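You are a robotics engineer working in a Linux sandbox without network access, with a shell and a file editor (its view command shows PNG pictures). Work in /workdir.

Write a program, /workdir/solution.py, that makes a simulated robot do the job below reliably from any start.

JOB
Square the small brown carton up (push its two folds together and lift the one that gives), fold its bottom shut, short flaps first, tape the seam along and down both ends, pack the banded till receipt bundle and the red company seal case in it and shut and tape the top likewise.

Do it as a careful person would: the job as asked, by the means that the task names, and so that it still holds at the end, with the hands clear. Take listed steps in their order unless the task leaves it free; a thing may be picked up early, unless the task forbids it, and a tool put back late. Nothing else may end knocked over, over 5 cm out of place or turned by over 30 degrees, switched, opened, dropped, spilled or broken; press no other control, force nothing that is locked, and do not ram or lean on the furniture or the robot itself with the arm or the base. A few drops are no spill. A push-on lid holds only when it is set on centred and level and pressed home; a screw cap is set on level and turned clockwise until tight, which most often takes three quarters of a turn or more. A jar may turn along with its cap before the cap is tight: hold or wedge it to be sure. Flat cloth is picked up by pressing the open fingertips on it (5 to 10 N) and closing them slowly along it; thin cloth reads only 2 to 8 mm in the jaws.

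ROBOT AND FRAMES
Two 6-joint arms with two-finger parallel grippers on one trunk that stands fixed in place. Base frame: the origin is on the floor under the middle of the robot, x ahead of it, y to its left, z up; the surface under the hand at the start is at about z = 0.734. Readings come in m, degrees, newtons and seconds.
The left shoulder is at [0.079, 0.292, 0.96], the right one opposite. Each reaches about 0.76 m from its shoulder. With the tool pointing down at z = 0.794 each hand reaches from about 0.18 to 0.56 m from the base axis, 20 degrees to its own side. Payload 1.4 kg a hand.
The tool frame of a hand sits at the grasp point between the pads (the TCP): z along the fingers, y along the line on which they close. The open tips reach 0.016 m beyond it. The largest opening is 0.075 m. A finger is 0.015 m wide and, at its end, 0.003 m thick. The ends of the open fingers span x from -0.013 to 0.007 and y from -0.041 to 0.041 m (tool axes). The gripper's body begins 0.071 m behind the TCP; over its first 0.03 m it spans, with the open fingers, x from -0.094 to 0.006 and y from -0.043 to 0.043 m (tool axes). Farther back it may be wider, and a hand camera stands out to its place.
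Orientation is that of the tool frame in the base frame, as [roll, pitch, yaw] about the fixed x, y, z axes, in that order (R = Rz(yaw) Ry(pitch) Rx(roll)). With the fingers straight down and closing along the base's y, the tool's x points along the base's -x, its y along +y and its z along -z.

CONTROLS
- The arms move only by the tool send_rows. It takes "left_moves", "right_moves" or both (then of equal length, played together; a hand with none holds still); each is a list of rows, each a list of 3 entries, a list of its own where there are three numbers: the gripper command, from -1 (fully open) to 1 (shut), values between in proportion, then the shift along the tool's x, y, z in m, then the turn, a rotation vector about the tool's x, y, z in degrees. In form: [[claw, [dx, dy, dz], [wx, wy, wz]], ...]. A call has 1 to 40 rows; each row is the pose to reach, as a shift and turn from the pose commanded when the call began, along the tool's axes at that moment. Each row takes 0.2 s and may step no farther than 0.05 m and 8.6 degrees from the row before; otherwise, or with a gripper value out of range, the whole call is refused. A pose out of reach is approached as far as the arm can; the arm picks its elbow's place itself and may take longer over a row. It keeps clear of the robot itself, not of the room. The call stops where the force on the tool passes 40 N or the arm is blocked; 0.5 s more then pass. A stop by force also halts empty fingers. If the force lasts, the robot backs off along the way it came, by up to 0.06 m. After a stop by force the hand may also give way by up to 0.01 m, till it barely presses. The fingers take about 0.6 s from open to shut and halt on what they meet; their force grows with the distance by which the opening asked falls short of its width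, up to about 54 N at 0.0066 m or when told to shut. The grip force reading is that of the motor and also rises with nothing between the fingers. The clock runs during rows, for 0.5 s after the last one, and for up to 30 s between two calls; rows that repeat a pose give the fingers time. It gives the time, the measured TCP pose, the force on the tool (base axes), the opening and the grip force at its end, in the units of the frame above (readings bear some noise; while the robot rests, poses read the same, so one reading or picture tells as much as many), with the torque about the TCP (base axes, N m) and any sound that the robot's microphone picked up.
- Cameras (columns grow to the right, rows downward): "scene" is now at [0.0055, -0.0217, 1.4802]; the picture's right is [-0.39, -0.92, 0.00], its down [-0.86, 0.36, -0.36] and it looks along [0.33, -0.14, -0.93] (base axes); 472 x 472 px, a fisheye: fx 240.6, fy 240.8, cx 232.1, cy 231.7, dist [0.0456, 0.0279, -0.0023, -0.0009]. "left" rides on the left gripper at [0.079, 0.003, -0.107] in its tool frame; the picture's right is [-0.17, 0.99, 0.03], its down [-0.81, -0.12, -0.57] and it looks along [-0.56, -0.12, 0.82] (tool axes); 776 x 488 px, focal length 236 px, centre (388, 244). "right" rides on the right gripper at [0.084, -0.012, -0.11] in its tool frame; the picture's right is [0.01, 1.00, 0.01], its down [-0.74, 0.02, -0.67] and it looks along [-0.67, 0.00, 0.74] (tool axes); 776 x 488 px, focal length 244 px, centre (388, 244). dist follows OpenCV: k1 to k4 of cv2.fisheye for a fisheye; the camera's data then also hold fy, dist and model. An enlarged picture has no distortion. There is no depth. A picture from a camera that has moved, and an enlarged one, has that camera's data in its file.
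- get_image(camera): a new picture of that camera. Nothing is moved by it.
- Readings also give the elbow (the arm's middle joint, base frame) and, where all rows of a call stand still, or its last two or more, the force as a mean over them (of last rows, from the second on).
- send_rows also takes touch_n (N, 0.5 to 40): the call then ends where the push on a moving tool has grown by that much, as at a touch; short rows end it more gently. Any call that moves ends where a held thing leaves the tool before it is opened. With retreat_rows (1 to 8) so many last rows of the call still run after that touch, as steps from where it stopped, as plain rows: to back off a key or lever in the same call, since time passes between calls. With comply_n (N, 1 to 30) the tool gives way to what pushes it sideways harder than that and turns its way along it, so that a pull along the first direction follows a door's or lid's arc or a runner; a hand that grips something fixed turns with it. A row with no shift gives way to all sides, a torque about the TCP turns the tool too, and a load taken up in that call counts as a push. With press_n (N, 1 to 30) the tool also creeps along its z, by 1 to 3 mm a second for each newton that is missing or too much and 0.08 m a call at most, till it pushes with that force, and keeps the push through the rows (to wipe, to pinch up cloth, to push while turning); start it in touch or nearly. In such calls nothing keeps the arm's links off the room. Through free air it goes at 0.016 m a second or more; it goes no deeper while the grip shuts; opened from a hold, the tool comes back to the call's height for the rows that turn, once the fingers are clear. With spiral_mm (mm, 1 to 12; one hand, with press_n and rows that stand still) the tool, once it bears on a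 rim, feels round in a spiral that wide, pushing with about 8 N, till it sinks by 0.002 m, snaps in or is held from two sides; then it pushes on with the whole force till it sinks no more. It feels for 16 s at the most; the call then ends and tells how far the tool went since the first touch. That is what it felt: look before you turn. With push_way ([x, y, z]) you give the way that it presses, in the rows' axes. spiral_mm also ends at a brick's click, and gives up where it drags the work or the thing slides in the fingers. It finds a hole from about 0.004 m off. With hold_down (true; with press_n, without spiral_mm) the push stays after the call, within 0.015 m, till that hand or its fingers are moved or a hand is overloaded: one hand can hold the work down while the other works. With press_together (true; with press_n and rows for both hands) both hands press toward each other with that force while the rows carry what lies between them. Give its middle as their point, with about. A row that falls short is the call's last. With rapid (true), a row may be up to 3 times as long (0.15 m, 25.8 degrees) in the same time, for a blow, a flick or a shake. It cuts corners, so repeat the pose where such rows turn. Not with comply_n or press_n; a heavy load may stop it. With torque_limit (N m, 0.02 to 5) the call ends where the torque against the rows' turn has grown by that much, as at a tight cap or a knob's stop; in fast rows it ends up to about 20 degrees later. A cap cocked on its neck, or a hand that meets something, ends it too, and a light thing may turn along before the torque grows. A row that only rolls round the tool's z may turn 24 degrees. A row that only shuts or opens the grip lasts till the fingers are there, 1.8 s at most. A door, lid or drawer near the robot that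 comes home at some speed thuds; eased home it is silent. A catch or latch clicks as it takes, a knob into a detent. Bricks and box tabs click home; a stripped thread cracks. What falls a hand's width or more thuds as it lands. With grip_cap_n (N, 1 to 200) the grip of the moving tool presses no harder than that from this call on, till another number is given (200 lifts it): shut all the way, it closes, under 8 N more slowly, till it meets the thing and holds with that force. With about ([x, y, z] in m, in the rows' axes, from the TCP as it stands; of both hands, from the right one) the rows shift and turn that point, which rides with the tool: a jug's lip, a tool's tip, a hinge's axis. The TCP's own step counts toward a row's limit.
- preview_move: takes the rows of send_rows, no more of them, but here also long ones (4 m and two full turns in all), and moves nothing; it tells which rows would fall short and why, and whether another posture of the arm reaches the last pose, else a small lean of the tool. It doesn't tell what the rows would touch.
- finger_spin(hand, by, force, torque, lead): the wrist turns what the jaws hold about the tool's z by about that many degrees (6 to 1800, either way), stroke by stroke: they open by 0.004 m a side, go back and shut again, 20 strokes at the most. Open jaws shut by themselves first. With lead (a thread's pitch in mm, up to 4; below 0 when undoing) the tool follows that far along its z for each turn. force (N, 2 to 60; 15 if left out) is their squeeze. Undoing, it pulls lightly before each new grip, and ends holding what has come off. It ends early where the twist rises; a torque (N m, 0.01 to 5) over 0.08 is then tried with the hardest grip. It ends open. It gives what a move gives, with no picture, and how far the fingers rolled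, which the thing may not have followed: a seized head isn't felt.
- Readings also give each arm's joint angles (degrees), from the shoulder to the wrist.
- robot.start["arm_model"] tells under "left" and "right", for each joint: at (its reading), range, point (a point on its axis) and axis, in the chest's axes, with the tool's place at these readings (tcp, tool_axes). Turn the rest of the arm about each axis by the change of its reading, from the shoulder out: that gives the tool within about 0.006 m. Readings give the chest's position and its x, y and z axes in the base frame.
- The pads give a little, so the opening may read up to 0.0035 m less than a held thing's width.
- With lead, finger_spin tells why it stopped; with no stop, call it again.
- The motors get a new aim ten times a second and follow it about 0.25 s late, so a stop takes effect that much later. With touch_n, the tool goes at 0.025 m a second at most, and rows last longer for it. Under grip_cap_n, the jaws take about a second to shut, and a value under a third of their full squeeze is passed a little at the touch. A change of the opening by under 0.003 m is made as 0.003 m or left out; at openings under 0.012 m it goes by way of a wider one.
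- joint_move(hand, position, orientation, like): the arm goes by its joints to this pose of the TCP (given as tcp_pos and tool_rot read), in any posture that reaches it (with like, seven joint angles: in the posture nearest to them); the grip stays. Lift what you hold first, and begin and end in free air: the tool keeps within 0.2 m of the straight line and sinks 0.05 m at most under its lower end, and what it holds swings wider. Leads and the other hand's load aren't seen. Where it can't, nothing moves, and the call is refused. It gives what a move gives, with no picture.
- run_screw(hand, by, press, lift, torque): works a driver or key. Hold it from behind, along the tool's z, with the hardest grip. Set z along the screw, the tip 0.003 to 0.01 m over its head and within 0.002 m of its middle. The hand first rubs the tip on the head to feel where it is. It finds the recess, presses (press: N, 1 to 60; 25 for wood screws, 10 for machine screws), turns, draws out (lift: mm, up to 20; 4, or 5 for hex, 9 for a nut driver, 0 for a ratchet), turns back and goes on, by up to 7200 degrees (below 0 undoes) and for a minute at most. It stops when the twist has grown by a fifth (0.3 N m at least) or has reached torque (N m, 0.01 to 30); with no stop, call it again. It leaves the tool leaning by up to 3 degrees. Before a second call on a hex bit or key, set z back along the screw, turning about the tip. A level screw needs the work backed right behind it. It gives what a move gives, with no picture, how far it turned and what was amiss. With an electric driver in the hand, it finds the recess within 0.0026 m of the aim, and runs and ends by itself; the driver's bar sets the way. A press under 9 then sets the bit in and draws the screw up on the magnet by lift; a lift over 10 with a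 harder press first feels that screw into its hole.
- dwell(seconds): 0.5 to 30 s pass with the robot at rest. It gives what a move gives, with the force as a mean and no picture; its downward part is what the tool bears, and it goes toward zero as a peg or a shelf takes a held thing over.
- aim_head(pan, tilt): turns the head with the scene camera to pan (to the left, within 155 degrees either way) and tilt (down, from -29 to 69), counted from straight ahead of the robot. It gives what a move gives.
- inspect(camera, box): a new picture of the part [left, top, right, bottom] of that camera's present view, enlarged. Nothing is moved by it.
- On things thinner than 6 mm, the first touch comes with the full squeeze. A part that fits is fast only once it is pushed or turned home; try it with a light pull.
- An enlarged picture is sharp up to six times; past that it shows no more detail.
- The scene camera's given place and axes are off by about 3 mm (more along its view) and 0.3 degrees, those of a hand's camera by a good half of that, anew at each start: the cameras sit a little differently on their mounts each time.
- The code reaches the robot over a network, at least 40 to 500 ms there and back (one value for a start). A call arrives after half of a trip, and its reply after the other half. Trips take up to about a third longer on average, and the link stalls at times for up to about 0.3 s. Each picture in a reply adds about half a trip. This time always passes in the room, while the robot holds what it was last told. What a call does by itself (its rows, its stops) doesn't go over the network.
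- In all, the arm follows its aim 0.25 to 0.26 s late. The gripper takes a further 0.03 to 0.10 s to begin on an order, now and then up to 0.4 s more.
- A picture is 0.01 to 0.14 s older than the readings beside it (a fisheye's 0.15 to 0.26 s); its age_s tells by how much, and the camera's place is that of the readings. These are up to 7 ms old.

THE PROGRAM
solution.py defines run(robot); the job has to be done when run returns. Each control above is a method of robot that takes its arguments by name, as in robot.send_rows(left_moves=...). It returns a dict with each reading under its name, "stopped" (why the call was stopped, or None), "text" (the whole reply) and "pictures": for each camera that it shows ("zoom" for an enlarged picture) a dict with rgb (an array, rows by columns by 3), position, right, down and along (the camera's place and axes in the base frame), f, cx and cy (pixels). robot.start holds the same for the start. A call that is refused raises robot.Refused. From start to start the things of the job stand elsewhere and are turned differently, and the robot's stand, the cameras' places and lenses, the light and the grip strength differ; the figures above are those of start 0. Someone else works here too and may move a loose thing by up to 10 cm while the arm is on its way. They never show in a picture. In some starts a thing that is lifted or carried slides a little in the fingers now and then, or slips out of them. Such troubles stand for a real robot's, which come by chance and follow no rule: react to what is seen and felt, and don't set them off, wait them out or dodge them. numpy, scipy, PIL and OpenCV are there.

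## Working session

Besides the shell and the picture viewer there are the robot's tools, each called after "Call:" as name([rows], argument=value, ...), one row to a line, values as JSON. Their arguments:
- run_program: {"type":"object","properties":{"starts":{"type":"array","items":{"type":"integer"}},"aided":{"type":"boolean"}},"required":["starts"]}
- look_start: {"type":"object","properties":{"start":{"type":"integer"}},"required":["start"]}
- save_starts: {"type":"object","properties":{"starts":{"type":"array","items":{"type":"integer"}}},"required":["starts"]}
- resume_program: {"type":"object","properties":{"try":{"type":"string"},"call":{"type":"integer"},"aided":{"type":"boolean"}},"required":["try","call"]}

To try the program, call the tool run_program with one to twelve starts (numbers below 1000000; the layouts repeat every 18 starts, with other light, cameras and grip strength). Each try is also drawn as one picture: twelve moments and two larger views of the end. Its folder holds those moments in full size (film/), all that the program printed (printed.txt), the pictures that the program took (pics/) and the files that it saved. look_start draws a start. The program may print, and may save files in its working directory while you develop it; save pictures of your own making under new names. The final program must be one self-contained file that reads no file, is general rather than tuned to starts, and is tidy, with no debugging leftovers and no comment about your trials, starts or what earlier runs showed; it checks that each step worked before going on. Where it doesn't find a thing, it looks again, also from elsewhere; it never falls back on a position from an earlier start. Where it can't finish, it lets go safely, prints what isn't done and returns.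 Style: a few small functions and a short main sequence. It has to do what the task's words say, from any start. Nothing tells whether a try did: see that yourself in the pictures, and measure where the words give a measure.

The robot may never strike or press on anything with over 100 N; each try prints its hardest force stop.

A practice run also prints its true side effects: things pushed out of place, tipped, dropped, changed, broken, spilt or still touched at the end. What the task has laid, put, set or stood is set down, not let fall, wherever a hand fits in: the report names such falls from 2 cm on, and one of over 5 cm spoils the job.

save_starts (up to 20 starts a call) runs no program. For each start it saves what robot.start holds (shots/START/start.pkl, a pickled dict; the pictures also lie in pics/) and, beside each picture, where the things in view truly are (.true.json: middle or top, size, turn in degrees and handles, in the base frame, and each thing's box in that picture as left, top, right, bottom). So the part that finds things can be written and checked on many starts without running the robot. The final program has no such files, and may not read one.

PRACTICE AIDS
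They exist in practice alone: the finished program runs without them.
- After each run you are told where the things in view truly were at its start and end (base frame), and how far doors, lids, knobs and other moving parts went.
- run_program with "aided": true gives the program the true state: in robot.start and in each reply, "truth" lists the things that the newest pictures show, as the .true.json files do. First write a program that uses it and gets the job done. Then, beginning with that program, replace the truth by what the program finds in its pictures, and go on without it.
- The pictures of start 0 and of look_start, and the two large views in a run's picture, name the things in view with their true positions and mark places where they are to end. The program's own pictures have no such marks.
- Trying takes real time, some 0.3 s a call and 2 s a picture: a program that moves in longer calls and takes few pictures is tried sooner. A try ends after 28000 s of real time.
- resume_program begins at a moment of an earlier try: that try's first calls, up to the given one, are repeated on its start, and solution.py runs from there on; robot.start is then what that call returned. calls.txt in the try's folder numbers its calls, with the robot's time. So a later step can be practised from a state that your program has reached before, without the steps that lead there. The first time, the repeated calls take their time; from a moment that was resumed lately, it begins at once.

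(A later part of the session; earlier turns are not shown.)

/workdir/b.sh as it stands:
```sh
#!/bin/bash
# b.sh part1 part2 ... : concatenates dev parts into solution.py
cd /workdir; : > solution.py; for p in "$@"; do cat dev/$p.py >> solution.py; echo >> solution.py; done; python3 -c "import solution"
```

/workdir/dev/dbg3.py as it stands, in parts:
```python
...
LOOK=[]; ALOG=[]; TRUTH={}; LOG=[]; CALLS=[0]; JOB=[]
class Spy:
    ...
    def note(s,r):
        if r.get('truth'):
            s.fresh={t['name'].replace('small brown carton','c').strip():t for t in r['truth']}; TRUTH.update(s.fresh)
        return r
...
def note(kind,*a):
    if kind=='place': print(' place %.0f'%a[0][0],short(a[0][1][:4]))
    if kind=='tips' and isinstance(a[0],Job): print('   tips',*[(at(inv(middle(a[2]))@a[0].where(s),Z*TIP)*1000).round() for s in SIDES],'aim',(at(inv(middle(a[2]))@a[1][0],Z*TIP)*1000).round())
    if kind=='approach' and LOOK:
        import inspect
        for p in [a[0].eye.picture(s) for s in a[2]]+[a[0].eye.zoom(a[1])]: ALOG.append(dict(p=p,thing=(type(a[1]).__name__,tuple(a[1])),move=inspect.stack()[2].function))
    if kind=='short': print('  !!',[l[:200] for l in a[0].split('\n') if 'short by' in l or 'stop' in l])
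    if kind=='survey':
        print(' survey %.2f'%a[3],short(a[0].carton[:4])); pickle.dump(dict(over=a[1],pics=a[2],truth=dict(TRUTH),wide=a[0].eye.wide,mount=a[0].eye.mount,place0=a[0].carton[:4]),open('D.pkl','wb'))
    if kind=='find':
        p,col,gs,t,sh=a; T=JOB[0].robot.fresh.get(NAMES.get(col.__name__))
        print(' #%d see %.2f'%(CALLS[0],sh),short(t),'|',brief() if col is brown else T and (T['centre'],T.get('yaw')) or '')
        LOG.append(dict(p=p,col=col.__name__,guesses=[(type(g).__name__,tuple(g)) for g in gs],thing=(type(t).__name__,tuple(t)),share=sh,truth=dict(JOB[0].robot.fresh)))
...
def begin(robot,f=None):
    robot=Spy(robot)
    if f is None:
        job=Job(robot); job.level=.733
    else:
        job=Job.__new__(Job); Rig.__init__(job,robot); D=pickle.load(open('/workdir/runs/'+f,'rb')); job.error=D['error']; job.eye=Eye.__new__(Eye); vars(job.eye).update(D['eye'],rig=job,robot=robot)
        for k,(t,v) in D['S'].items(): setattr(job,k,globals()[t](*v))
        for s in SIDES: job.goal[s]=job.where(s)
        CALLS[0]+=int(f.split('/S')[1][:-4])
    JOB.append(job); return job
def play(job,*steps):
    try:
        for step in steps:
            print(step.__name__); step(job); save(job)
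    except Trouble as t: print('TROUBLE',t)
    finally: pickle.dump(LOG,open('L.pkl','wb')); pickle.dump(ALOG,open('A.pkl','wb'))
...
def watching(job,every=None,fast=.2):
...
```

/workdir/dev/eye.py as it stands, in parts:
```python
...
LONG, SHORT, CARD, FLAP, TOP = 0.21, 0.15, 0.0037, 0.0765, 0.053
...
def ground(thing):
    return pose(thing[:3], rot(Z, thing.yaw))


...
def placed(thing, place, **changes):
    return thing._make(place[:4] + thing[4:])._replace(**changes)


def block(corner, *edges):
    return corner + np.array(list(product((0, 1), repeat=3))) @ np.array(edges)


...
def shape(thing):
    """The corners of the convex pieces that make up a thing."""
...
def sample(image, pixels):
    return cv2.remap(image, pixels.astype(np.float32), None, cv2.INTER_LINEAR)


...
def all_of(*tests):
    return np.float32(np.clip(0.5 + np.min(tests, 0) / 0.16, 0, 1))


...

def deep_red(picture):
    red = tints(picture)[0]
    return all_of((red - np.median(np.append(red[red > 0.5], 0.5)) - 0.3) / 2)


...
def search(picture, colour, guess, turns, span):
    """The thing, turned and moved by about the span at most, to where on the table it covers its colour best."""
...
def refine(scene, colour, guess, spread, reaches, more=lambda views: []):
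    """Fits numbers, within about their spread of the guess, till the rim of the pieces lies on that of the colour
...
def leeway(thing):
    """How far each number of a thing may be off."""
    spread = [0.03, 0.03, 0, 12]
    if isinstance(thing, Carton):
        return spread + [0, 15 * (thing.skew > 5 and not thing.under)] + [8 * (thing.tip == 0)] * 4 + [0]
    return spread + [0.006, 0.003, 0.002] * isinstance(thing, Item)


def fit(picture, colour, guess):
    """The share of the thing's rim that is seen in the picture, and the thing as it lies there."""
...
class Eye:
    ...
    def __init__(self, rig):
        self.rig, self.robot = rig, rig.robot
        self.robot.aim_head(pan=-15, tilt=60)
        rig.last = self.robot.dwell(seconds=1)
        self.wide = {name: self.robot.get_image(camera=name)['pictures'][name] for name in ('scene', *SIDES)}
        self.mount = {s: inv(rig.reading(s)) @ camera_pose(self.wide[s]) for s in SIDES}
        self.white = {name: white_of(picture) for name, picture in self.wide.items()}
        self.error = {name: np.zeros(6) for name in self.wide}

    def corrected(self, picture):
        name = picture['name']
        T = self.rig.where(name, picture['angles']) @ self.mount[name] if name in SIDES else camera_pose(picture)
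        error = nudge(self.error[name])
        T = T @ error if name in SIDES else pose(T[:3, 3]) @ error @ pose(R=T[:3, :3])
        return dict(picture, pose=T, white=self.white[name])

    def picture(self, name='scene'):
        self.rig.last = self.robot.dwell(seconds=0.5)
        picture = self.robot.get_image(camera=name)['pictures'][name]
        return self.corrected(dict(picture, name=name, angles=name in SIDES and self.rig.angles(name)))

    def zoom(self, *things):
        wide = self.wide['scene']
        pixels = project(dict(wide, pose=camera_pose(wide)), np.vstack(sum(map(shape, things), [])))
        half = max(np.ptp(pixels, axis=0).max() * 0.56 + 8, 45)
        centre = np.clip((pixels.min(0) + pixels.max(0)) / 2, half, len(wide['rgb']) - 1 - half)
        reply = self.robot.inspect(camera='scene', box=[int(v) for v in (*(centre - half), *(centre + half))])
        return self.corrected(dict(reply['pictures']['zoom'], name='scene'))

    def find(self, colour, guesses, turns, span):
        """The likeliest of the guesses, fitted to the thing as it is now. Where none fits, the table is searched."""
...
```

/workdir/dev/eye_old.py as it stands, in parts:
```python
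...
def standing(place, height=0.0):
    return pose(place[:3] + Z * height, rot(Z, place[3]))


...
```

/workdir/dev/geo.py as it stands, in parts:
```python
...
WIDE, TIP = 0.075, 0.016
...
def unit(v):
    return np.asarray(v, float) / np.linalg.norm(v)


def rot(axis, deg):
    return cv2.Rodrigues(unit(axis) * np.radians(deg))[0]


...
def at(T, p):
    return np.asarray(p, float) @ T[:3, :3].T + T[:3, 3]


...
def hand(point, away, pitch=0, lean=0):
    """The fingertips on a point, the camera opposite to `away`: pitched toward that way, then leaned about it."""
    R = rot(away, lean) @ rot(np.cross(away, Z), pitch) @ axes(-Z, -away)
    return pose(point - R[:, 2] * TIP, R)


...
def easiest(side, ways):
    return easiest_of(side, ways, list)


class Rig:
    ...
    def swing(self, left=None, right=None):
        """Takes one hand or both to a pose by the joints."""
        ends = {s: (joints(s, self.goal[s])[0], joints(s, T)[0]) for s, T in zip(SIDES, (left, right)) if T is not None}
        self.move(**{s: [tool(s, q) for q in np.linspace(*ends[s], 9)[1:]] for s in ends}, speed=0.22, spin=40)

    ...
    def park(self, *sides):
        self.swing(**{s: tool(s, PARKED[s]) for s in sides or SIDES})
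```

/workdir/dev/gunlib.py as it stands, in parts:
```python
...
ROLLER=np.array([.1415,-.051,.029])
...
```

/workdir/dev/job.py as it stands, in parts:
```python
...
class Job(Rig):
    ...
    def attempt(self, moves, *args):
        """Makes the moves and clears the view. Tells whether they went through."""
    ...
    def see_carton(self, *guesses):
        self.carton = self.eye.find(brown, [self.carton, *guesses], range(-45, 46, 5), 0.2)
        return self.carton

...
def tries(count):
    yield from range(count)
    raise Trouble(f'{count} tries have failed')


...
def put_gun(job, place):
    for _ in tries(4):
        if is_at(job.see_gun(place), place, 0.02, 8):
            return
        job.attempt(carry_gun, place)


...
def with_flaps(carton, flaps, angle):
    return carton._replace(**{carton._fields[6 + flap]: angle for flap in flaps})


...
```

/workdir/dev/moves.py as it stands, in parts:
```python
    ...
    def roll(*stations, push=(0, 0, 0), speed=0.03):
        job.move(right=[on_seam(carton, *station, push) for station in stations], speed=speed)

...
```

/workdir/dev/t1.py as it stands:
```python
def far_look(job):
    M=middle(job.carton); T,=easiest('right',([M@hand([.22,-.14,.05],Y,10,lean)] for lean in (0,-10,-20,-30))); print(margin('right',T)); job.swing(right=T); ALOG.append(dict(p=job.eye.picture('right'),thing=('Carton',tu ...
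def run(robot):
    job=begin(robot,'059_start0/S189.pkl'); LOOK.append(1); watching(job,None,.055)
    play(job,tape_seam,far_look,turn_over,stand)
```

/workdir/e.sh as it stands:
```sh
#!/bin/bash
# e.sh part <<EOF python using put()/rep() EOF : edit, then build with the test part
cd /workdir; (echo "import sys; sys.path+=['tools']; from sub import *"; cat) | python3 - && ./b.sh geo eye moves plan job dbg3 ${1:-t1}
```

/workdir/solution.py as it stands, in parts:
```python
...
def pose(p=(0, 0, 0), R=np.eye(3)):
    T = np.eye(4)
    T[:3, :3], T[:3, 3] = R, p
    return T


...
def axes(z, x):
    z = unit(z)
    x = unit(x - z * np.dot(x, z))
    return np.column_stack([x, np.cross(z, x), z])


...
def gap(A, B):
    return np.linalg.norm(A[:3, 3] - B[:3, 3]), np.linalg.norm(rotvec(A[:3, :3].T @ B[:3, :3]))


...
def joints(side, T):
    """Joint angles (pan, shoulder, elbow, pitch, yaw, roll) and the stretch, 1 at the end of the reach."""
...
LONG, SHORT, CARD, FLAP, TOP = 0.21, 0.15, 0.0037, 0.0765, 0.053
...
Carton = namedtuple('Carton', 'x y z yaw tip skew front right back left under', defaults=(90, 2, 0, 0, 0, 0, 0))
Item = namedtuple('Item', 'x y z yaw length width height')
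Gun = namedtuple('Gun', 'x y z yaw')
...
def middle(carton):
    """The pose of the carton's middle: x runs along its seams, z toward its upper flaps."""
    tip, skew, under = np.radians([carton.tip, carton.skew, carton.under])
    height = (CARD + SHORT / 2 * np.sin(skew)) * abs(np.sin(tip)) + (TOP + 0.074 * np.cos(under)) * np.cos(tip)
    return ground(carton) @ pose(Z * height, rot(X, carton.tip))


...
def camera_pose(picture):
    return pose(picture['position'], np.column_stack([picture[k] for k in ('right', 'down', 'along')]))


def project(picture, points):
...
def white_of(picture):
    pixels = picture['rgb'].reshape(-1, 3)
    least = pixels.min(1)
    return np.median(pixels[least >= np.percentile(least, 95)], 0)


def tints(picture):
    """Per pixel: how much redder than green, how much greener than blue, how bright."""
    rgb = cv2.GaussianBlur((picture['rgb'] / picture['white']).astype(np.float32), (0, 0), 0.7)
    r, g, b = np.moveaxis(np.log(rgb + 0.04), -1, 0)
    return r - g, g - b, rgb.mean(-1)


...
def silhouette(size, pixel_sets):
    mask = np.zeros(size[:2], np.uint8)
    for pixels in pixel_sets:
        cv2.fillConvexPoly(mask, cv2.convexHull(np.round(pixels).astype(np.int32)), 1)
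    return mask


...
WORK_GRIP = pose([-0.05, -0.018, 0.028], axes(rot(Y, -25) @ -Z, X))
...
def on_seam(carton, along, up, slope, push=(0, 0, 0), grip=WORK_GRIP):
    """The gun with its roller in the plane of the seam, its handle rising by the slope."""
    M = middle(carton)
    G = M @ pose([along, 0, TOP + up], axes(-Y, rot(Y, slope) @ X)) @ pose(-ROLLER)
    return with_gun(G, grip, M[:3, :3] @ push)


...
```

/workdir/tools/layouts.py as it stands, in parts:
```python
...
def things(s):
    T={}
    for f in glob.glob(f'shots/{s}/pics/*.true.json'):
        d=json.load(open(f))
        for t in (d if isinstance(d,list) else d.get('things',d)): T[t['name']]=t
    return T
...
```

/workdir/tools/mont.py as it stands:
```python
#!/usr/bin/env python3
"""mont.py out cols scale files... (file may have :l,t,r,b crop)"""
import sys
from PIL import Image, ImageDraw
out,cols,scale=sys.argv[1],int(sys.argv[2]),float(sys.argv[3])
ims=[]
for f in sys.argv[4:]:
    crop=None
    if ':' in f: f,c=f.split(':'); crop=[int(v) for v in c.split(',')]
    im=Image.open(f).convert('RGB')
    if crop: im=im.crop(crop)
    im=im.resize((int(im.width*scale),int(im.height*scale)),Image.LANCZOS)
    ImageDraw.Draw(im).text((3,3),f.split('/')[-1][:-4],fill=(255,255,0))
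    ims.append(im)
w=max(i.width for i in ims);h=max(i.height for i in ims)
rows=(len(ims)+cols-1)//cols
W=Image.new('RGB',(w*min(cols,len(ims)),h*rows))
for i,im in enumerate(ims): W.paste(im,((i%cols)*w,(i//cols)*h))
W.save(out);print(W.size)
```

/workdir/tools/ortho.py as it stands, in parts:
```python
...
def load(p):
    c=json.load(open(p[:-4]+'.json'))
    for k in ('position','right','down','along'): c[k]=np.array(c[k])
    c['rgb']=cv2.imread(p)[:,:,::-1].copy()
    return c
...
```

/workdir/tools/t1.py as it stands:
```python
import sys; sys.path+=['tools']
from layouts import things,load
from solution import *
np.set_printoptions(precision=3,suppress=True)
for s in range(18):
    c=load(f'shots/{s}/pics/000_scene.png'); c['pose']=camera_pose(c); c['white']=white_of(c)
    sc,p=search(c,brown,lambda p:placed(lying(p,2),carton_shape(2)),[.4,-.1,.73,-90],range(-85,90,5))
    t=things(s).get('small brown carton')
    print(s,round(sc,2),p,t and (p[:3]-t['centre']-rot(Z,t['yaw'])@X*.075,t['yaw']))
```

Call:
resume_program(try="059_start0", call=189, aided=true)

```text
start 0: the program ran to its end; ended at 600 s after 67 calls; force stops 0; side effects: none; picture: runs/062_start0/film.png
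truly, at the start (base frame, m): small brown carton middle [0.494, -0.112, 0.736], turned -79.0 degrees; banded till receipt bundle middle [0.491, 0.178, 0.761], turned 153.0 degrees; small brown carton inside top [0.45, -0.12, 0.813], turned -79.0 degrees; red company seal case middle [0.581, 0.116, 0.753], turned -116.0 degrees; outgoing goods tray middle [0.558, 0.192, 0.741], turned -117.0 degrees; small brown carton left bottom flap middle [0.405, -0.098, 0.742], turned to 0.0 degrees (shut 90.0, open 0.0); small brown carton front bottom flap middle [0.406, -0.128, 0.736], turned to 0.0 degrees (shut 90.0, open 0.0); small brown carton back bottom flap middle [0.434, -0.276, 0.745], turned to 0.0 degrees (shut 90.0, open 0.0); small brown carton left wall middle [0.488, -0.082, 0.742], turned to 2.0 degrees (shut 90.0, open 0.0); small brown carton back wall middle [0.521, -0.259, 0.745], turned to 178.0 degrees (shut 90.0, open 0.0); small brown carton left top flap middle [0.572, -0.067, 0.742], turned to 0.0 degrees (shut 90.0, open 0.0); small brown carton front top flap middle [0.581, -0.095, 0.736], turned to 0.0 degrees (shut 90.0, open 0.0); small brown carton back top flap middle [0.609, -0.243, 0.745], turned to 0.0 degrees (shut 90.0, open 0.0); red tape gun middle [0.486, -0.45, 0.763], turned 31.0 degrees
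truly, at the end (base frame, m): small brown carton middle [0.461, -0.179, 0.89], turned -99.0 degrees; banded till receipt bundle middle [0.491, 0.178, 0.761], turned 153.0 degrees; red company seal case middle [0.581, 0.116, 0.753], turned -116.0 degrees; small brown carton right top flap middle [0.359, -0.273, 0.813], turned to 1.0 degrees (shut 90.0, open 0.0); red tape gun middle [0.432, -0.626, 0.763], turned 20.0 degrees; small brown carton right wall middle [0.443, -0.287, 0.813], turned to 87.7 degrees (shut 90.0, open 0.0); small brown carton front top flap middle [0.373, -0.165, 0.89], turned to -0.7 degrees (shut 90.0, open 0.0)
truly, parts that move: small brown carton left bottom flap turns from 90 (shut) to 0 (open) degrees: 0 at the start, 0 to 90.7 on the way, 90 at the end; small brown carton front bottom flap turns from 90 (shut) to 0 (open) degrees: 0 at the start, 0 to 90.3 on the way, 90.3 at the end; small brown carton back bottom flap turns from 90 (shut) to 0 (open) degrees: 0 at the start, 0 to 90.3 on the way, 90.3 at the end; small brown carton left wall turns from 90 (shut) to 0 (open) degrees: 2 at the start, 2 to 87.7 on the way, 87.7 at the end; small brown carton back wall turns from 90 (shut) to 0 (open) degrees: 178 at the start, 92.3 to 178 on the way, 92.3 at the end; small brown carton left top flap turns from 90 (shut) to 0 (open) degrees: 0 at the start, -1.3 to 0 on the way, -1.3 at the end; small brown carton front top flap turns from 90 (shut) to 0 (open) degrees: 0 at the start, -2.6 to 0.3 on the way, -0.7 at the end; small brown carton back top flap turns from 90 (shut) to 0 (open) degrees: 0 at the start, 0 to 3.6 on the way, 1.2 at the end
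tape_seam
 #193 see 0.66 (0.433 -0.627 0.733 19) | ([0.434, -0.63, 0.763], 19.0)
    l e[ 59 -69  92] F[-2  1 18] op 74.9 BBF=90 FBF=90 LBF=91 RBF=90 RW=88 [ 0.462 -0.105  0.861] y-50.0 t90 
    r e[ 23 -33 -23] F[  2  -4 -10] op 21.8 BBF=90 FBF=90 LBF=91 RBF=90 RW=88 [ 0.462 -0.101  0.862] y-49.0 t90  rip
    r e[ 2 -1  8] F[ 8 -1  6] op 21.8 BBF=90 FBF=90 LBF=91 RBF=90 RW=88 [ 0.463 -0.102  0.861] y-49.0 t90  rip, rip
    r e[ 4 -7  2] F[-1 -6 -2] op 21.8 BBF=90 FBF=90 LBF=91 RBF=90 RW=88 [ 0.462 -0.102  0.861] y-49.0 t90  rip, rip, rip, rip, rip, rip rip, rip
  !! ['right hand out of reach, approached as far as the arm can: row 4 (row 4: the arm would meet the other arm; short by 0.005 m and 1.0 degrees)']
    r e[-16  31  23] F[-6  5 11] op 21.8 BBF=90 FBF=90 LBF=91 RBF=90 RW=88 [ 0.463 -0.102  0.861] y-49.0 t90  rip
    r e[-10  19  27] F[-4  6  6] op 21.8 BBF=90 BTF=4 FBF=90 LBF=91 RBF=90 RW=88 [ 0.466 -0.1    0.861] y-49.0 t90 
    r e[-5  0 -1] F[0 0 3] op 21.8 BBF=90 FBF=90 LBF=91 RBF=90 RW=88 [ 0.464 -0.102  0.861] y-49.0 t90  snap
 #237 see 0.94 (0.459 -0.100 0.733 -48 0 87 82 85 86 90 0) | 
 saved 237 t=555
far_look
14.564189499405467
 saved 241 t=567
turn_over
 #242 see 0.94 (0.459 -0.100 0.733 -48 0 87 79 84 84 90 0) | 
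    l e[-13  22 -22] F[-7  9 -2] r e[ 16 -15  -7] F[12 -6  0] op 74.9 74.9 BBF=90 FBF=90 LBF=91 RBF=90 RW=88 [ 0.463 -0.1    0.861] y-49.0 t90 
    l e[10 21 -9] F[-7  7  0] r e[  2 -16  -6] F[ 0 -2  4] op 74.9 74.9 BBF=90 FBF=90 LBF=90 RBF=90 RW=88 [ 0.46  -0.184  0.813] y-99.0 t180 
 #255 see 0.92 (0.458 -0.177 0.733 -99 90 90 0 0 0 0 90) | RW=88
 saved 255 t=598
stand
 #256 see 0.94 (0.410 -0.169 0.733 -99 0 90 -2 5 -1 1 90) | RW=88
 saved 256 t=598
```

```bash
cd /workdir && d=runs/062_start0; tools/mont.py /tmp/m.png 3 0.6 $(ls -v $d/pics/*zoom.png | tail -n 8 | head -2) $(ls -v $d/pics/*right.png | tail -n 9) >/dev/null; ls -v $d/pics | tail -60 | grep png | tr '\n' ' '; python3 -c "
import pickle,cv2,numpy as np
A=pickle.load(open('$d/A.pkl','rb')); L=pickle.load(open('$d/L.pkl','rb'))
far=[a for a in A if a['move']=='far'][0]['p']['rgb']; z=[cv2.resize(l['p']['rgb'],(488,488)) for l in (L[1],L[-1])]
cv2.imwrite('/tmp/m.png',cv2.resize(np.hstack([far]+z),None,fx=.7,fy=.7,interpolation=cv2.INTER_AREA)[...,::-1])"
```

```text
235_zoom.png 239_zoom.png 242_right.png 243_zoom.png 251_left.png 253_right.png 254_zoom.png 256_zoom.png 259_zoom.png 263_zoom.png 268_zoom.png 273_zoom.png 275_zoom.png 283_zoom.png 287_zoom.png 290_right.png 292_zoom.png 296_left.png 298_right.png 299_zoom.png 301_zoom.png 303_zoom.png 306_zoom.png 307_zoom.png 
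```

View /tmp/m.png

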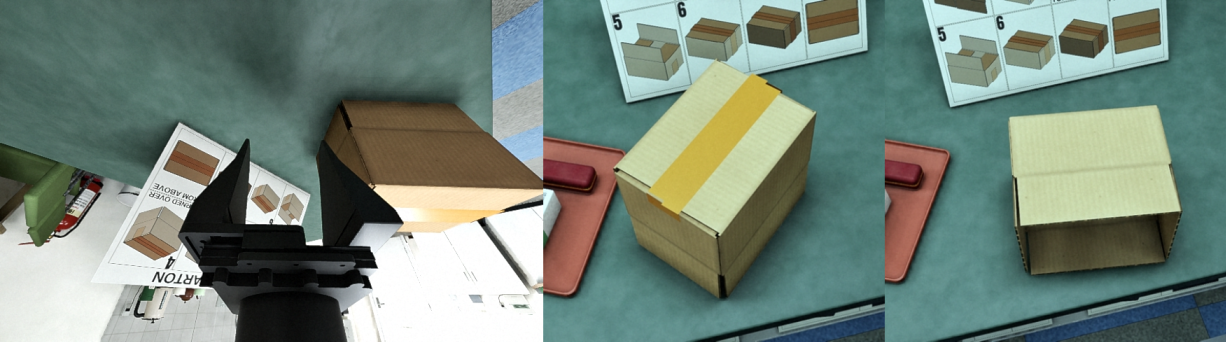

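```bash
cd /workdir && ./e.sh <<'E'
open('dev/t1.py','w').write('''def run(robot):
    job=begin(robot,'062_start0/S255.pkl'); G=ground(job.carton)
    for s,sg in (('left',-1),('right',1)):
        T,=easiest(s,([G@hand([sg*.22,-.05,.1],rot(Z,sg*a)@Y,10,0)] for a in (70,50,30,10))); job.swing(**{s:T}); job.eye.picture(s)
''')
E
```

```text
(no output)
```

Call:
resume_program(try="062_start0", call=255)

```text
start 0: the program ran to its end; ended at 619 s after 9 calls; force stops 0; side effects: none; picture: runs/063_start0/film.png
truly, at the start (base frame, m): small brown carton middle [0.494, -0.112, 0.736], turned -79.0 degrees; banded till receipt bundle middle [0.491, 0.178, 0.761], turned 153.0 degrees; small brown carton inside top [0.45, -0.12, 0.813], turned -79.0 degrees; red company seal case middle [0.581, 0.116, 0.753], turned -116.0 degrees; outgoing goods tray middle [0.558, 0.192, 0.741], turned -117.0 degrees; small brown carton left bottom flap middle [0.405, -0.098, 0.742], turned to 0.0 degrees (shut 90.0, open 0.0); small brown carton front bottom flap middle [0.406, -0.128, 0.736], turned to 0.0 degrees (shut 90.0, open 0.0); small brown carton back bottom flap middle [0.434, -0.276, 0.745], turned to 0.0 degrees (shut 90.0, open 0.0); small brown carton left wall middle [0.488, -0.082, 0.742], turned to 2.0 degrees (shut 90.0, open 0.0); small brown carton back wall middle [0.521, -0.259, 0.745], turned to 178.0 degrees (shut 90.0, open 0.0); small brown carton left top flap middle [0.572, -0.067, 0.742], turned to 0.0 degrees (shut 90.0, open 0.0); small brown carton front top flap middle [0.581, -0.095, 0.736], turned to 0.0 degrees (shut 90.0, open 0.0); small brown carton back top flap middle [0.609, -0.243, 0.745], turned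 to 0.0 degrees (shut 90.0, open 0.0); red tape gun middle [0.486, -0.45, 0.763], turned 31.0 degrees
truly, at the end (base frame, m): small brown carton middle [0.461, -0.179, 0.89], turned -99.0 degrees; banded till receipt bundle middle [0.491, 0.178, 0.761], turned 153.0 degrees; red company seal case middle [0.581, 0.116, 0.753], turned -116.0 degrees; small brown carton right top flap middle [0.359, -0.273, 0.813], turned to 1.0 degrees (shut 90.0, open 0.0); small brown carton left top flap middle [0.394, -0.062, 0.813], turned to -1.3 degrees (shut 90.0, open 0.0); small brown carton right wall middle [0.443, -0.287, 0.813], turned to 87.7 degrees (shut 90.0, open 0.0); small brown carton left wall middle [0.477, -0.076, 0.813], turned to 87.7 degrees (shut 90.0, open 0.0); outgoing goods tray middle [0.558, 0.192, 0.741], turned -117.0 degrees; small brown carton front top flap middle [0.373, -0.165, 0.89], turned to -0.7 degrees (shut 90.0, open 0.0); small brown carton front bottom flap middle [0.511, -0.187, 0.851], turned to 90.3 degrees (shut 90.0, open 0.0); small brown carton back top flap middle [0.372, -0.171, 0.737], turned to 1.2 degrees (shut 90.0, open 0.0); small brown carton back wall middle [0.46, -0.185, 0.736], turned to 92.3 degrees (shut 90.0, open 0.0); small brown carton back bottom flap middle [0.51, -0.193, 0.774], turned to 90.3 degrees (shut 90.0, open 0.0); red tape gun middle [0.432, -0.626, 0.763], turned 20.0 degrees; carton leaflet middle [0.807, -0.209, 0.867], turned -89.0 degrees
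truly, parts that move: small brown carton left bottom flap turns from 90 (shut) to 0 (open) degrees: 0 at the start, 0 to 90.7 on the way, 90 at the end; small brown carton front bottom flap turns from 90 (shut) to 0 (open) degrees: 0 at the start, 0 to 90.3 on the way, 90.3 at the end; small brown carton back bottom flap turns from 90 (shut) to 0 (open) degrees: 0 at the start, 0 to 90.3 on the way, 90.3 at the end; small brown carton left wall turns from 90 (shut) to 0 (open) degrees: 2 at the start, 2 to 87.7 on the way, 87.7 at the end; small brown carton back wall turns from 90 (shut) to 0 (open) degrees: 178 at the start, 92.3 to 178 on the way, 92.3 at the end; small brown carton left top flap turns from 90 (shut) to 0 (open) degrees: 0 at the start, -1.3 to 0 on the way, -1.3 at the end; small brown carton front top flap turns from 90 (shut) to 0 (open) degrees: 0 at the start, -2.6 to 0.3 on the way, -0.7 at the end; small brown carton back top flap turns from 90 (shut) to 0 (open) degrees: 0 at the start, 0 to 3.6 on the way, 1.2 at the end
```

```bash
cd /workdir && d=$(ls -dt runs/*/ | head -1); tools/mont.py /tmp/m.png 2 0.8 $(ls -v $d/pics/*left.png | tail -n 1) $(ls -v $d/pics/*right.png | tail -n 1)
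```

```text
(1240, 390)
```

View /tmp/m.png

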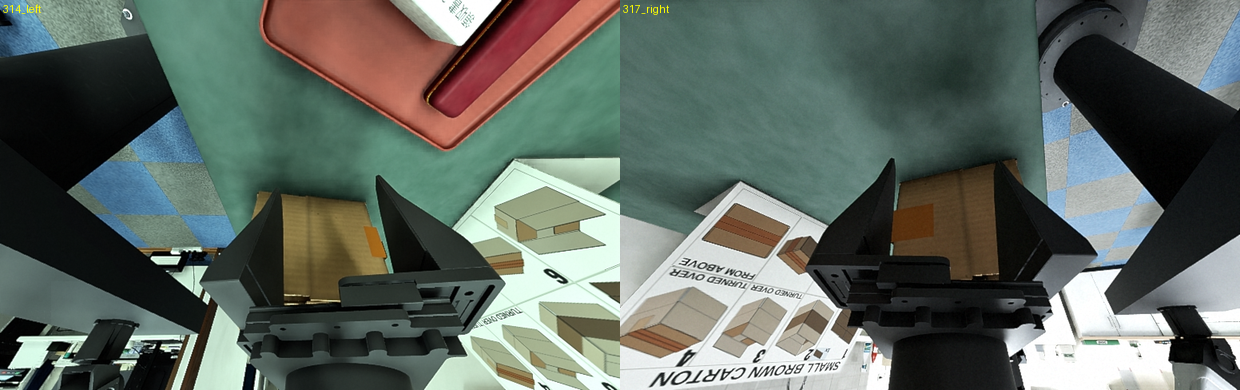

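```bash
cd /workdir && cat dev/e16.py | head -30; cat dev/gunlib.py; python3 -c "
from solution import *
c=Carton(.46,-.1,.733,-49,0,90)
for s,F in ((42,4.5),(92,-4.5)):
  A,B=on_seam(c,-.119*np.sign(F),-.06,s),on_seam(c,-.119*np.sign(F),-.06,s,F*X); G=middle(c) @ pose([-.119*np.sign(F), 0, TOP -.06], axes(-Y, rot(Y, s) @ X)) @ pose(-ROLLER)@WORK_GRIP
  print((G-B)[:3,3]*1000,gap(A,B),joints('right',B)[0]-joints('right',G)[0],joints('right',G)[0])
"; grep -n "" runs/062_start0/calls.txt | sed -n 218,228p | cut -d: -f2 | tr '\n' ';'
```

```text
def run(robot):
    g=rig12(robot); R=['right']; g.grip.update(left=OPEN,right=SHUT)
    B=pose([.383,-.038,.863],rot(Z,-43)); u,v=B[:3,0],B[:3,1]
    H=hold(25,1); g.load['right']=(3.7,at(inv(H),[.02,0,.025]))
    def U(s,d,th,fu=0,fz=0):
        p=at(B,[s,-.006,.053+d-.002]); return loaded('right',gun(p,-u,th)@H,u*fu+Z*fz,p)
    def step(seq,pic=False,speed=.03):
        g.move(right=seq,speed=speed,rest=2); G=inv(B)@g.where('right')@inv(H); T=truth(g.last); tr=''
        if 'red tape gun' in T:
            c=at(inv(B),T['red tape gun']['centre']); h=at(inv(B),T['red tape gun']['handles'][0]); x=unit(c-h); y=unit(np.cross(-Y,x))
            tr=((c+x*.1294-y*.0767)*1000-[0,0,53]).round()
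        print(heard(g)[6:],(at(G,ROLLER)*1000-[0,0,53]).round(),tr,'th%.0f'%np.degrees(np.arctan2(-G[2,0],G[0,0])))
        if pic: g.zoom(at(B,[0,0,.05]),.18) if hasattr(robot,'inspect') else 0
        return 'snap' in heard(g)
    P=on_flap(at(B,[-.06,0,.054]),v,u,0,0,r=0,beta=30)
    g.move(left=loaded('left',P,-Z*12),right=U(.145,-.05,92))
    step([U(.119,-.05,92),U(.119,-.05,92,-3)]); step([U(.119,-.012,92,-3)]); step([U(.122,-.008,92)],speed=.06); step([U(.122,.018,92),U(.105,.018,90)]); step([U(.105,.012,90,0,-4)])
    step([U(.06,.012,88,0,-4)],True)
    Q=on_flap(at(B,[-.05,.058,.054]),-v,u,0,-35,r=0,beta=35)
    g.move(left=[shifted(P,Z*.02),shifted(Q,Z*.03)],grips=dict(left=SHUT)); g.move(left=[Q,loaded('left',Q,-Z*10,at(Q,[0,0,.016]))],speed=.05)
    step([U(0,.012,75,0,-4),U(-.10,.012,50,0,-4)]); step([U(-.105,.018,48),U(-.128,.018,45),U(-.128,-.008,42)],speed=.06)
    for f in (.5,1,2,3): step([U(-.119,-.008,42,f)])
    for d in (-.02,-.035,-.05,-.06): step([U(-.119,d,42,3)],d<-.04)
    for th in range(48,90,6):
        if step([U(-.119,-.055,th,3)]): break
    step([U(-.13,-.05,60),U(-.13,.04,70),U(.17,.06,90)],True,.1); brief(g.last)
    g.move(left=[Q,shifted(Q,Z*.06)]); g.swing(left=links('left',np.array([50,0,100,75,0,0.]))[1])
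    G=pose([.394,-.456,z0],rot(Z,71)); g.swing(right=shifted(G@H,Z*.1)); g.move(right=G@H,speed=.05); g.load['right']=None; g.move(right=G@H); g.move(grips=dict(right=claw(.06))); g.move(right=shifted(G@H,Z*.1)); look(g,G[:3,3])
z0=0.736; GUNINFO=False
ROLLER=np.array([.1415,-.051,.029])
def hold(beta,flip,x=-.05):
    b=np.radians(beta); z=-Z*np.cos(b)+X*np.sin(b)
    return pose(np.array([x,-.018,.028]),axes(z,flip*X))
def gun(p,t,th):
    a=np.radians(th); return pose(p,axes(np.cross(Z,t),-t*np.cos(a)-Z*np.sin(a)))@pose(-ROLLER)
def on_flap(hinge,n,w,a,b,op=0,r=.053,beta=25):
    k=np.cross(Z,n); A,B=rot(k,a),rot(k,b)
    R=B@rot(np.cross(Z,w),-beta)@axes(-Z,-w)
    return pose(hinge+A@Z*r-R[:,2]*.016+B@n*op/2,R)
[-15.084  29.49  -15.577] (np.float64(0.03171473585170217), np.float64(10.428705352883215)) [-1.421 -0.83  -0.208  1.691 -6.968 -6.249] [ 75.755  11.573 117.017 -12.026 -50.777 -29.611]
[ 21.675 -32.057 -13.77 ] (np.float64(0.04560258324018572), np.float64(13.14736236559934)) [ 1.477 -1.135 -0.382  2.074  7.014  5.406] [ -1.174  16.328  91.954  14.265  38.273 -19.364]
218 507.9 s send_rows;219 510.8 s send_rows;220 511.2 s inspect;221 513.0 s send_rows;222 514.2 s joint_move;223 517.7 s send_rows;224 518.1 s inspect;225 521.6 s send_rows;226 522.0 s inspect;227 523.9 s send_rows;228 529.2 s send_rows;
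```

```bash
cd /workdir && ./e.sh <<'E'
rep('moves','''        roll((0, 0.01, 75), (-0.1, 0.01, 50), push=-5 * Z)
        roll((-0.105, 0.016, 48), (-0.128, 0.016, 45), (-0.128, -0.01, 42), (-0.119, -0.01, 42), speed=0.06)
        roll((-0.119, -0.01, 42), (-0.119, -0.06, 42), push=4.5 * X)
        roll((-0.119, -0.057, 50), (-0.119, -0.057, 60), push=3 * X)
        roll((-0.135, -0.05, 60), speed=0.1)
''','''        roll((0, 0.01, 72), (-0.1, 0.01, 42), push=-5 * Z)
        roll((-0.105, 0.016, 38), (-0.128, 0.014, 30), (-0.128, -0.012, 30), (-0.119, -0.012, 32), speed=0.06)
        roll((-0.119, -0.012, 32), (-0.119, -0.032, 34), (-0.119, -0.05, 39), push=4.5 * X)
        roll((-0.119, -0.05, 60), push=3 * X)
        roll((-0.135, -0.045, 60), speed=0.1)
''')
rep('eye','''            share, thing = max(fit(picture, colour, guess) for guess in guesses)
''','''            _, share, thing = max(fit(picture, colour, guess) for guess in guesses)
''')
put('eye','''def fit(picture, colour, guess):
    """How well the guess is borne out, the share of the thing's rim that is seen, and the thing as it lies."""
    def scene(x):
        return [picture], shape(guess._make(x))

    x, share = refine(scene, colour, np.array(guess), leeway(guess), (60, 45, 30, 20, 12, 8, 6))
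    return share - np.linalg.norm((x - guess)[:4] / [1, 1, 1, 300]), share, guess._make(x)''')
E
cat tools/ts.py; ls shots | tr '\n' ' '; ls runs/*/D.pkl; python3 - <<'E'
import json,glob,numpy as np
for s in range(18):
    T={t['name']:t for f in glob.glob('/workdir/shots/%d/pics/*.true.json'%s) for t in (lambda j:j if isinstance(j,list) else j['things'])(json.load(open(f)))}
    tr=T['outgoing goods tray']; o=[]
    for n in ('banded till receipt bundle','red company seal case'):
        if n in T:
            a=np.radians(tr['yaw']); d=np.subtract(T[n]['centre'],tr['centre'])[:2]@np.array([[np.cos(a),-np.sin(a)],[np.sin(a),np.cos(a)]]); o.append((d.round(2).tolist(),round(T[n]['yaw']-tr['yaw'])%180,T[n]['size']))
    print(s,tr['centre'][:2],tr['yaw'],tr['size'] if s<2 else '',*o)
E
```

```text
import sys,pickle,time; sys.path+=['.','tools']
from solution import *
from layouts import things
from cal import mont
ims=[]
for s in range(18):
    st=pickle.load(open(f'shots/{s}/start.pkl','rb')); p=dict(st['pictures']['scene']); p.update(pose=camera_pose(p),white=white_of(p)); T=things(s); o=[]
    z=T['banded till receipt bundle']['foot_top_z'][0]-.004
    for n,col,g,turns in (('red tape gun',fiery,Gun(.45,-.5,z,0),range(-90,90,6)),('banded till receipt bundle',pale,Item(.45,.2,z+.004,0,.123,.054,.042),range(0,180,10)),('red company seal case',deep_red,Item(.45,.2,z+.004,0,.095,.034,.028),range(0,180,10))):
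        f=search(p,col,g,turns); t=T.get(n)
        o.append('%4.0f %4.0f %4.0f'%((f.x-t['centre'][0])*1000,(f.y-t['centre'][1])*1000,(f.yaw-t['yaw']+90)%180-90) if t else '(%.2f %.2f %.0f)'%(f.x,f.y,f.yaw))
    print(s,' | '.join(o))
    im=np.dstack([deep_red(p),pale(p),fiery(p)*.6]); ims.append((from_above(p,im.astype(np.float32),z)[::-1,::-1]*255).astype(np.uint8)[40:210])
cv2.imwrite('/tmp/m.png',np.vstack([np.hstack(ims[i:i+3]) for i in range(0,18,3)])[:,:,::-1])
0 1 10 11 12 13 14 15 16 17 2 3 4 5 6 7 8 9 runs/047_start0/D.pkl
runs/047_start12/D.pkl
runs/047_start19/D.pkl
runs/047_start2/D.pkl
runs/048_start10/D.pkl
runs/048_start12/D.pkl
runs/053_start0/D.pkl
0 [0.558, 0.192] -117.0 [0.278, 0.246, 0.013] ([0.04, -0.05], 90, [0.131, 0.057, 0.044]) ([0.06, 0.05], 1, [0.102, 0.036, 0.03])Traceback (most recent call last):
  File "<stdin>", line 4, in <module>
KeyError: 'outgoing goods tray'
```

```bash
cd /workdir && python3 - <<'E'
import sys; sys.path+=['.','tools']
import numpy as np
from layouts import things
for s in range(18):
    T=things(s); tr=T.get('outgoing goods tray'); b=T['banded till receipt bundle']; c=T.get('red company seal case'); g=T.get('red tape gun')
    print(s,tr and (tr['centre'][:2],tr['yaw'],tr['size'][:2]),'B',b['centre'][:2],b['yaw'],b['size'],'C',c and (c['centre'][:2],c['yaw'],c['size'][0]),'G',g and (g['centre'][:2],g['yaw']),[n for n in T if 'carton' not in n and n not in ('outgoing goods tray','banded till receipt bundle','red company seal case','red tape gun')])
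E
```

```text
0 ([0.558, 0.192], -117.0, [0.278, 0.246]) B [0.491, 0.178] 153.0 [0.131, 0.057, 0.044] C ([0.581, 0.116], -116.0, 0.102) G ([0.486, -0.45], 31.0) []
1 None B [0.623, 0.161] 99.0 [0.116, 0.05, 0.041] C ([0.522, 0.099], -166.0, 0.1) G None []
2 ([0.411, 0.165], 88.0, [0.269, 0.238]) B [0.46, 0.186] -115.0 [0.122, 0.053, 0.04] C ([0.357, 0.219], 125.0, 0.098) G None []
3 ([0.541, 0.24], -66.0, [0.258, 0.228]) B [0.528, 0.183] 130.0 [0.124, 0.054, 0.041] C ([0.619, 0.2], -54.0, 0.094) G None []
4 ([0.393, 0.135], -87.0, [0.253, 0.224]) B [0.345, 0.079] 97.0 [0.127, 0.055, 0.04] C ([0.454, 0.082], -131.0, 0.092) G ([0.458, -0.557], -27.0) []
5 ([0.442, 0.223], -46.0, [0.281, 0.249]) B [0.422, 0.169] -172.0 [0.124, 0.054, 0.043] C ([0.522, 0.22], -51.0, 0.103) G ([0.472, -0.57], -24.0) []
6 None B [0.489, 0.04] 49.0 [0.118, 0.051, 0.04] C ([0.599, 0.024], -120.0, 0.095) G None []
7 None B [0.497, 0.194] 0.0 [0.13, 0.056, 0.044] C ([0.465, 0.065], 178.0, 0.095) G None []
8 None B [0.523, 0.275] 1.0 [0.126, 0.055, 0.042] C ([0.507, 0.179], -95.0, 0.096) G ([0.561, -0.521], -3.0) []
9 ([0.407, 0.217], 91.0, [0.247, 0.218]) B [0.442, 0.266] -109.0 [0.129, 0.056, 0.042] C ([0.349, 0.257], -113.0, 0.09) G None []
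10 ([0.503, 0.307], 83.0, [0.255, 0.226]) B [0.55, 0.358] 91.0 [0.124, 0.054, 0.042] C ([0.441, 0.351], -59.0, 0.093) G None []
11 None B [0.648, 0.311] 46.0 [0.119, 0.051, 0.042] C ([0.524, 0.325], -95.0, 0.096) G ([0.595, -0.471], 5.0) []
12 ([0.437, 0.282], 104.0, [0.267, 0.236]) B [0.459, 0.316] 58.0 [0.121, 0.052, 0.041] C ([0.366, 0.337], 81.0, 0.097) G ([0.381, -0.451], 17.0) []
13 ([0.482, 0.189], -61.0, [0.241, 0.213]) B [0.462, 0.118] 135.0 [0.119, 0.052, 0.041] C ([0.538, 0.187], -95.0, 0.088) G None []
14 ([0.489, 0.218], -172.0, [0.245, 0.217]) B [0.442, 0.266] -10.0 [0.122, 0.053, 0.044] C ([0.451, 0.162], 87.0, 0.09) G ([0.533, -0.516], -6.0) []
15 None B [0.547, 0.153] -25.0 [0.127, 0.055, 0.041] C ([0.527, 0.079], 132.0, 0.092) G ([0.533, -0.576], 13.0) []
16 ([0.406, 0.19], -84.0, [0.249, 0.22]) B [0.37, 0.154] -89.0 [0.131, 0.057, 0.043] C ([0.463, 0.125], 166.0, 0.091) G None []
17 None B [0.57, 0.044] 22.0 [0.126, 0.055, 0.04] C ([0.563, 0.125], -142.0, 0.092) G ([0.504, -0.649], -40.0) []
```

```bash
cd /workdir && cat > tools/cols.py <<'E'
import sys,pickle; sys.path+=['.','tools']
from solution import *
from layouts import things
for s in range(18):
    st=pickle.load(open(f'shots/{s}/start.pkl','rb')); p=dict(st['pictures']['scene']); p.update(pose=camera_pose(p),white=white_of(p)); T=things(s); t=np.dstack(tints(p)); o=[]
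    for n in ('red company seal case','outgoing goods tray','banded till receipt bundle','red tape gun'):
        if n not in T: o.append(' '*15); continue
        a=T[n]; it=Item(*a['centre'][:2],a['centre'][2]-a['size'][2]/2,a['yaw'],*np.multiply(a['size'],[.9,.7,.9])); 
        sh=shape(it) if 'gun' not in n else shape(Gun(*it[:4]))[1:]
        v=t[silhouette(t.shape,[project(p,q) for q in sh])>0]; v=v[v[:,0]>.3] if 'bundle' not in n else v[v[:,2]>.4]
        o.append('%4.2f %5.2f %4.2f'%tuple(np.median(v,0)) if len(v)>8 else '-'*15)
    print('%2d'%s,' | '.join(o))
E
python3 tools/cols.py
```

```text
 0 0.94 -0.09 0.31 | 0.61  0.13 0.41 | 0.01  0.02 0.83 | 0.82  0.30 0.44
 1 1.20 -0.25 0.30 |                 | 0.02  0.03 0.94 |                
 2 1.06  0.03 0.23 | 0.59  0.14 0.44 | -0.02  0.03 0.94 |                
 3 1.11  0.02 0.26 | 0.58  0.14 0.56 | -0.01 -0.01 1.01 |                
 4 1.04 -0.27 0.35 | 0.47 -0.06 0.65 | 0.01 -0.02 1.01 | 0.82  0.17 0.44
 5 1.18 -0.09 0.30 | 0.62  0.08 0.58 | -0.01 -0.02 1.06 | ---------------
 6 1.02  0.12 0.33 |                 | 0.01 -0.01 0.98 |                
 7 1.18 -0.28 0.36 |                 | -0.01 -0.01 0.99 |                
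 8 1.37 -0.19 0.35 |                 | -0.01 -0.01 0.99 | 0.94  0.13 0.47
 9 0.99  0.10 0.24 | 0.67  0.10 0.38 | 0.00 -0.00 0.92 |                
10 1.12 -0.29 0.28 | 0.67 -0.12 0.52 | -0.00  0.01 0.85 |                
11 1.08  0.02 0.34 |                 | -0.01  0.01 0.98 | 0.92  0.27 0.41
12 1.32 -0.07 0.24 | 0.80  0.15 0.43 | -0.01  0.00 0.97 | 1.16  0.28 0.29
13 1.22  0.05 0.33 | 0.58  0.07 0.66 | -0.02 -0.04 1.02 |                
14 1.08 -0.04 0.35 | 0.65  0.11 0.59 | -0.05 -0.01 1.03 | 0.81  0.29 0.32
15 1.01  0.09 0.28 |                 | -0.00 -0.00 1.01 | 0.85  0.21 0.34
16 1.25 -0.26 0.32 | 0.62 -0.01 0.60 | -0.01 -0.01 0.96 |                
17 1.08  0.04 0.33 |                 | -0.01 -0.00 1.01 | 0.86  0.20 0.39
```

```bash
cd /workdir && ./e.sh <<'E'
put('eye','''def deep_red(picture):
    return all_of((tints(picture)[0] - picture['red'] - 0.27) / 2)''')
rep('eye',"white=self.white[name])","white=self.white[name], red=self.red)","        self.error = {name: np.zeros(6) for name in self.wide}","        self.error, self.red = {name: np.zeros(6) for name in self.wide}, 0")
rep('dbg3',"rig=job,robot=robot)","rig=job,robot=robot,red=0)")
put('job','''def is_taped(job, carton):
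    """Whether the seam and both ends are yellower all along the tape's way than beside it."""
    def covered(picture, points):
        lanes = at(middle(carton), np.add(points, np.multiply.outer([[0], [-0.045], [0.045]], Y)))
        yellow = sample(tints(picture)[1], project(picture, lanes))
        note('lane', picture, yellow[0] - yellow[1:].max(0))
        return (yellow[0] - yellow[1:].max(0) > 0.15).all()

    end = np.array([[0.107, 0, TOP - down] for down in (0.012, 0.025, 0.038)])
    if not covered(job.eye.zoom(carton), [*end * [-1, 1, 1], *np.linspace([-0.095, 0, TOP], [0.095, 0, TOP], 20)]):
        return False
    job.jaws['right'] = WIDE
    job.swing(right=middle(carton) @ hand([0.18, -0.07, 0.09], unit(Y - X), 20, -15))
    picture = job.eye.picture('right')
    job.park()
    return covered(picture, end)


def tape_seam(job):
    for _ in tries(3):
        put_gun(job, job.gun_stand)
        job.attempt(use_gun)
        if is_taped(job, job.see_carton(with_flaps(job.carton, range(4), 90))):
            return


def is_inside(job, colour, item, floor):
    carton = job.see_carton()
    packed = placed(item, carton, z=carton.z + floor, yaw=carton.yaw + 90)
    picture = job.eye.zoom(carton)
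    mouth = silhouette(picture['rgb'].shape, [project(picture, at(middle(carton), block([-0.09, -0.06, 0.125], X * 0.18, Y * 0.12, Z * 0)))])
    share = (colour(picture) * mouth).sum() / (silhouette(mouth.shape, [project(picture, shape(packed)[0])]) * mouth).sum()
    note('lane', picture, share)
    return share > 0.25


def pack_goods(job):
    tray = search(job.eye.picture(), fiery, Item(0.5, 0.2, job.carton.z, 0, 0.26, 0.23, 0.013), range(0, 180, 10), 0.25)
    red = tints(job.eye.zoom(tray))[0]
    job.eye.red, floor = np.median(red[red > 0.3]), 2 * CARD
    for colour, size in ((pale, (0.124, 0.054, 0.042)), (deep_red, (0.095, 0.034, 0.028))):
        item = Item(tray.x, tray.y, tray.z + 0.004, 0, *size)
        for _ in tries(4):
            item = search(job.eye.picture(), colour, item, range(0, 180, 8), 0.15)
            item = job.eye.find(colour, [item], range(0, 180, 8), 0.3)
            job.attempt(pack, item, job.see_carton(), floor)
            if is_inside(job, colour, item, floor):
                break
        floor += item.height


def return_gun(job):
    put_gun(job, job.gun_home)
''')
rep('dbg3',"    if kind=='survey':","    if kind=='lane': print('  lane',np.round(a[1],2)); ALOG.append(dict(p=a[0],move='lane'))\n    if kind=='survey':")
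open('dev/t1.py','w').write('''def run(robot):
    job=begin(robot,'062_start0/S255.pkl'); LOOK.append(1); watching(job,None,.061); job.standing=job.standing._replace(x=.425,y=-.11,yaw=-44)
    play(job,stand,pack_goods,fold_short_flaps,fold_long_flaps,tape_seam,return_gun)
''')
E
```

```text
(no output)
```

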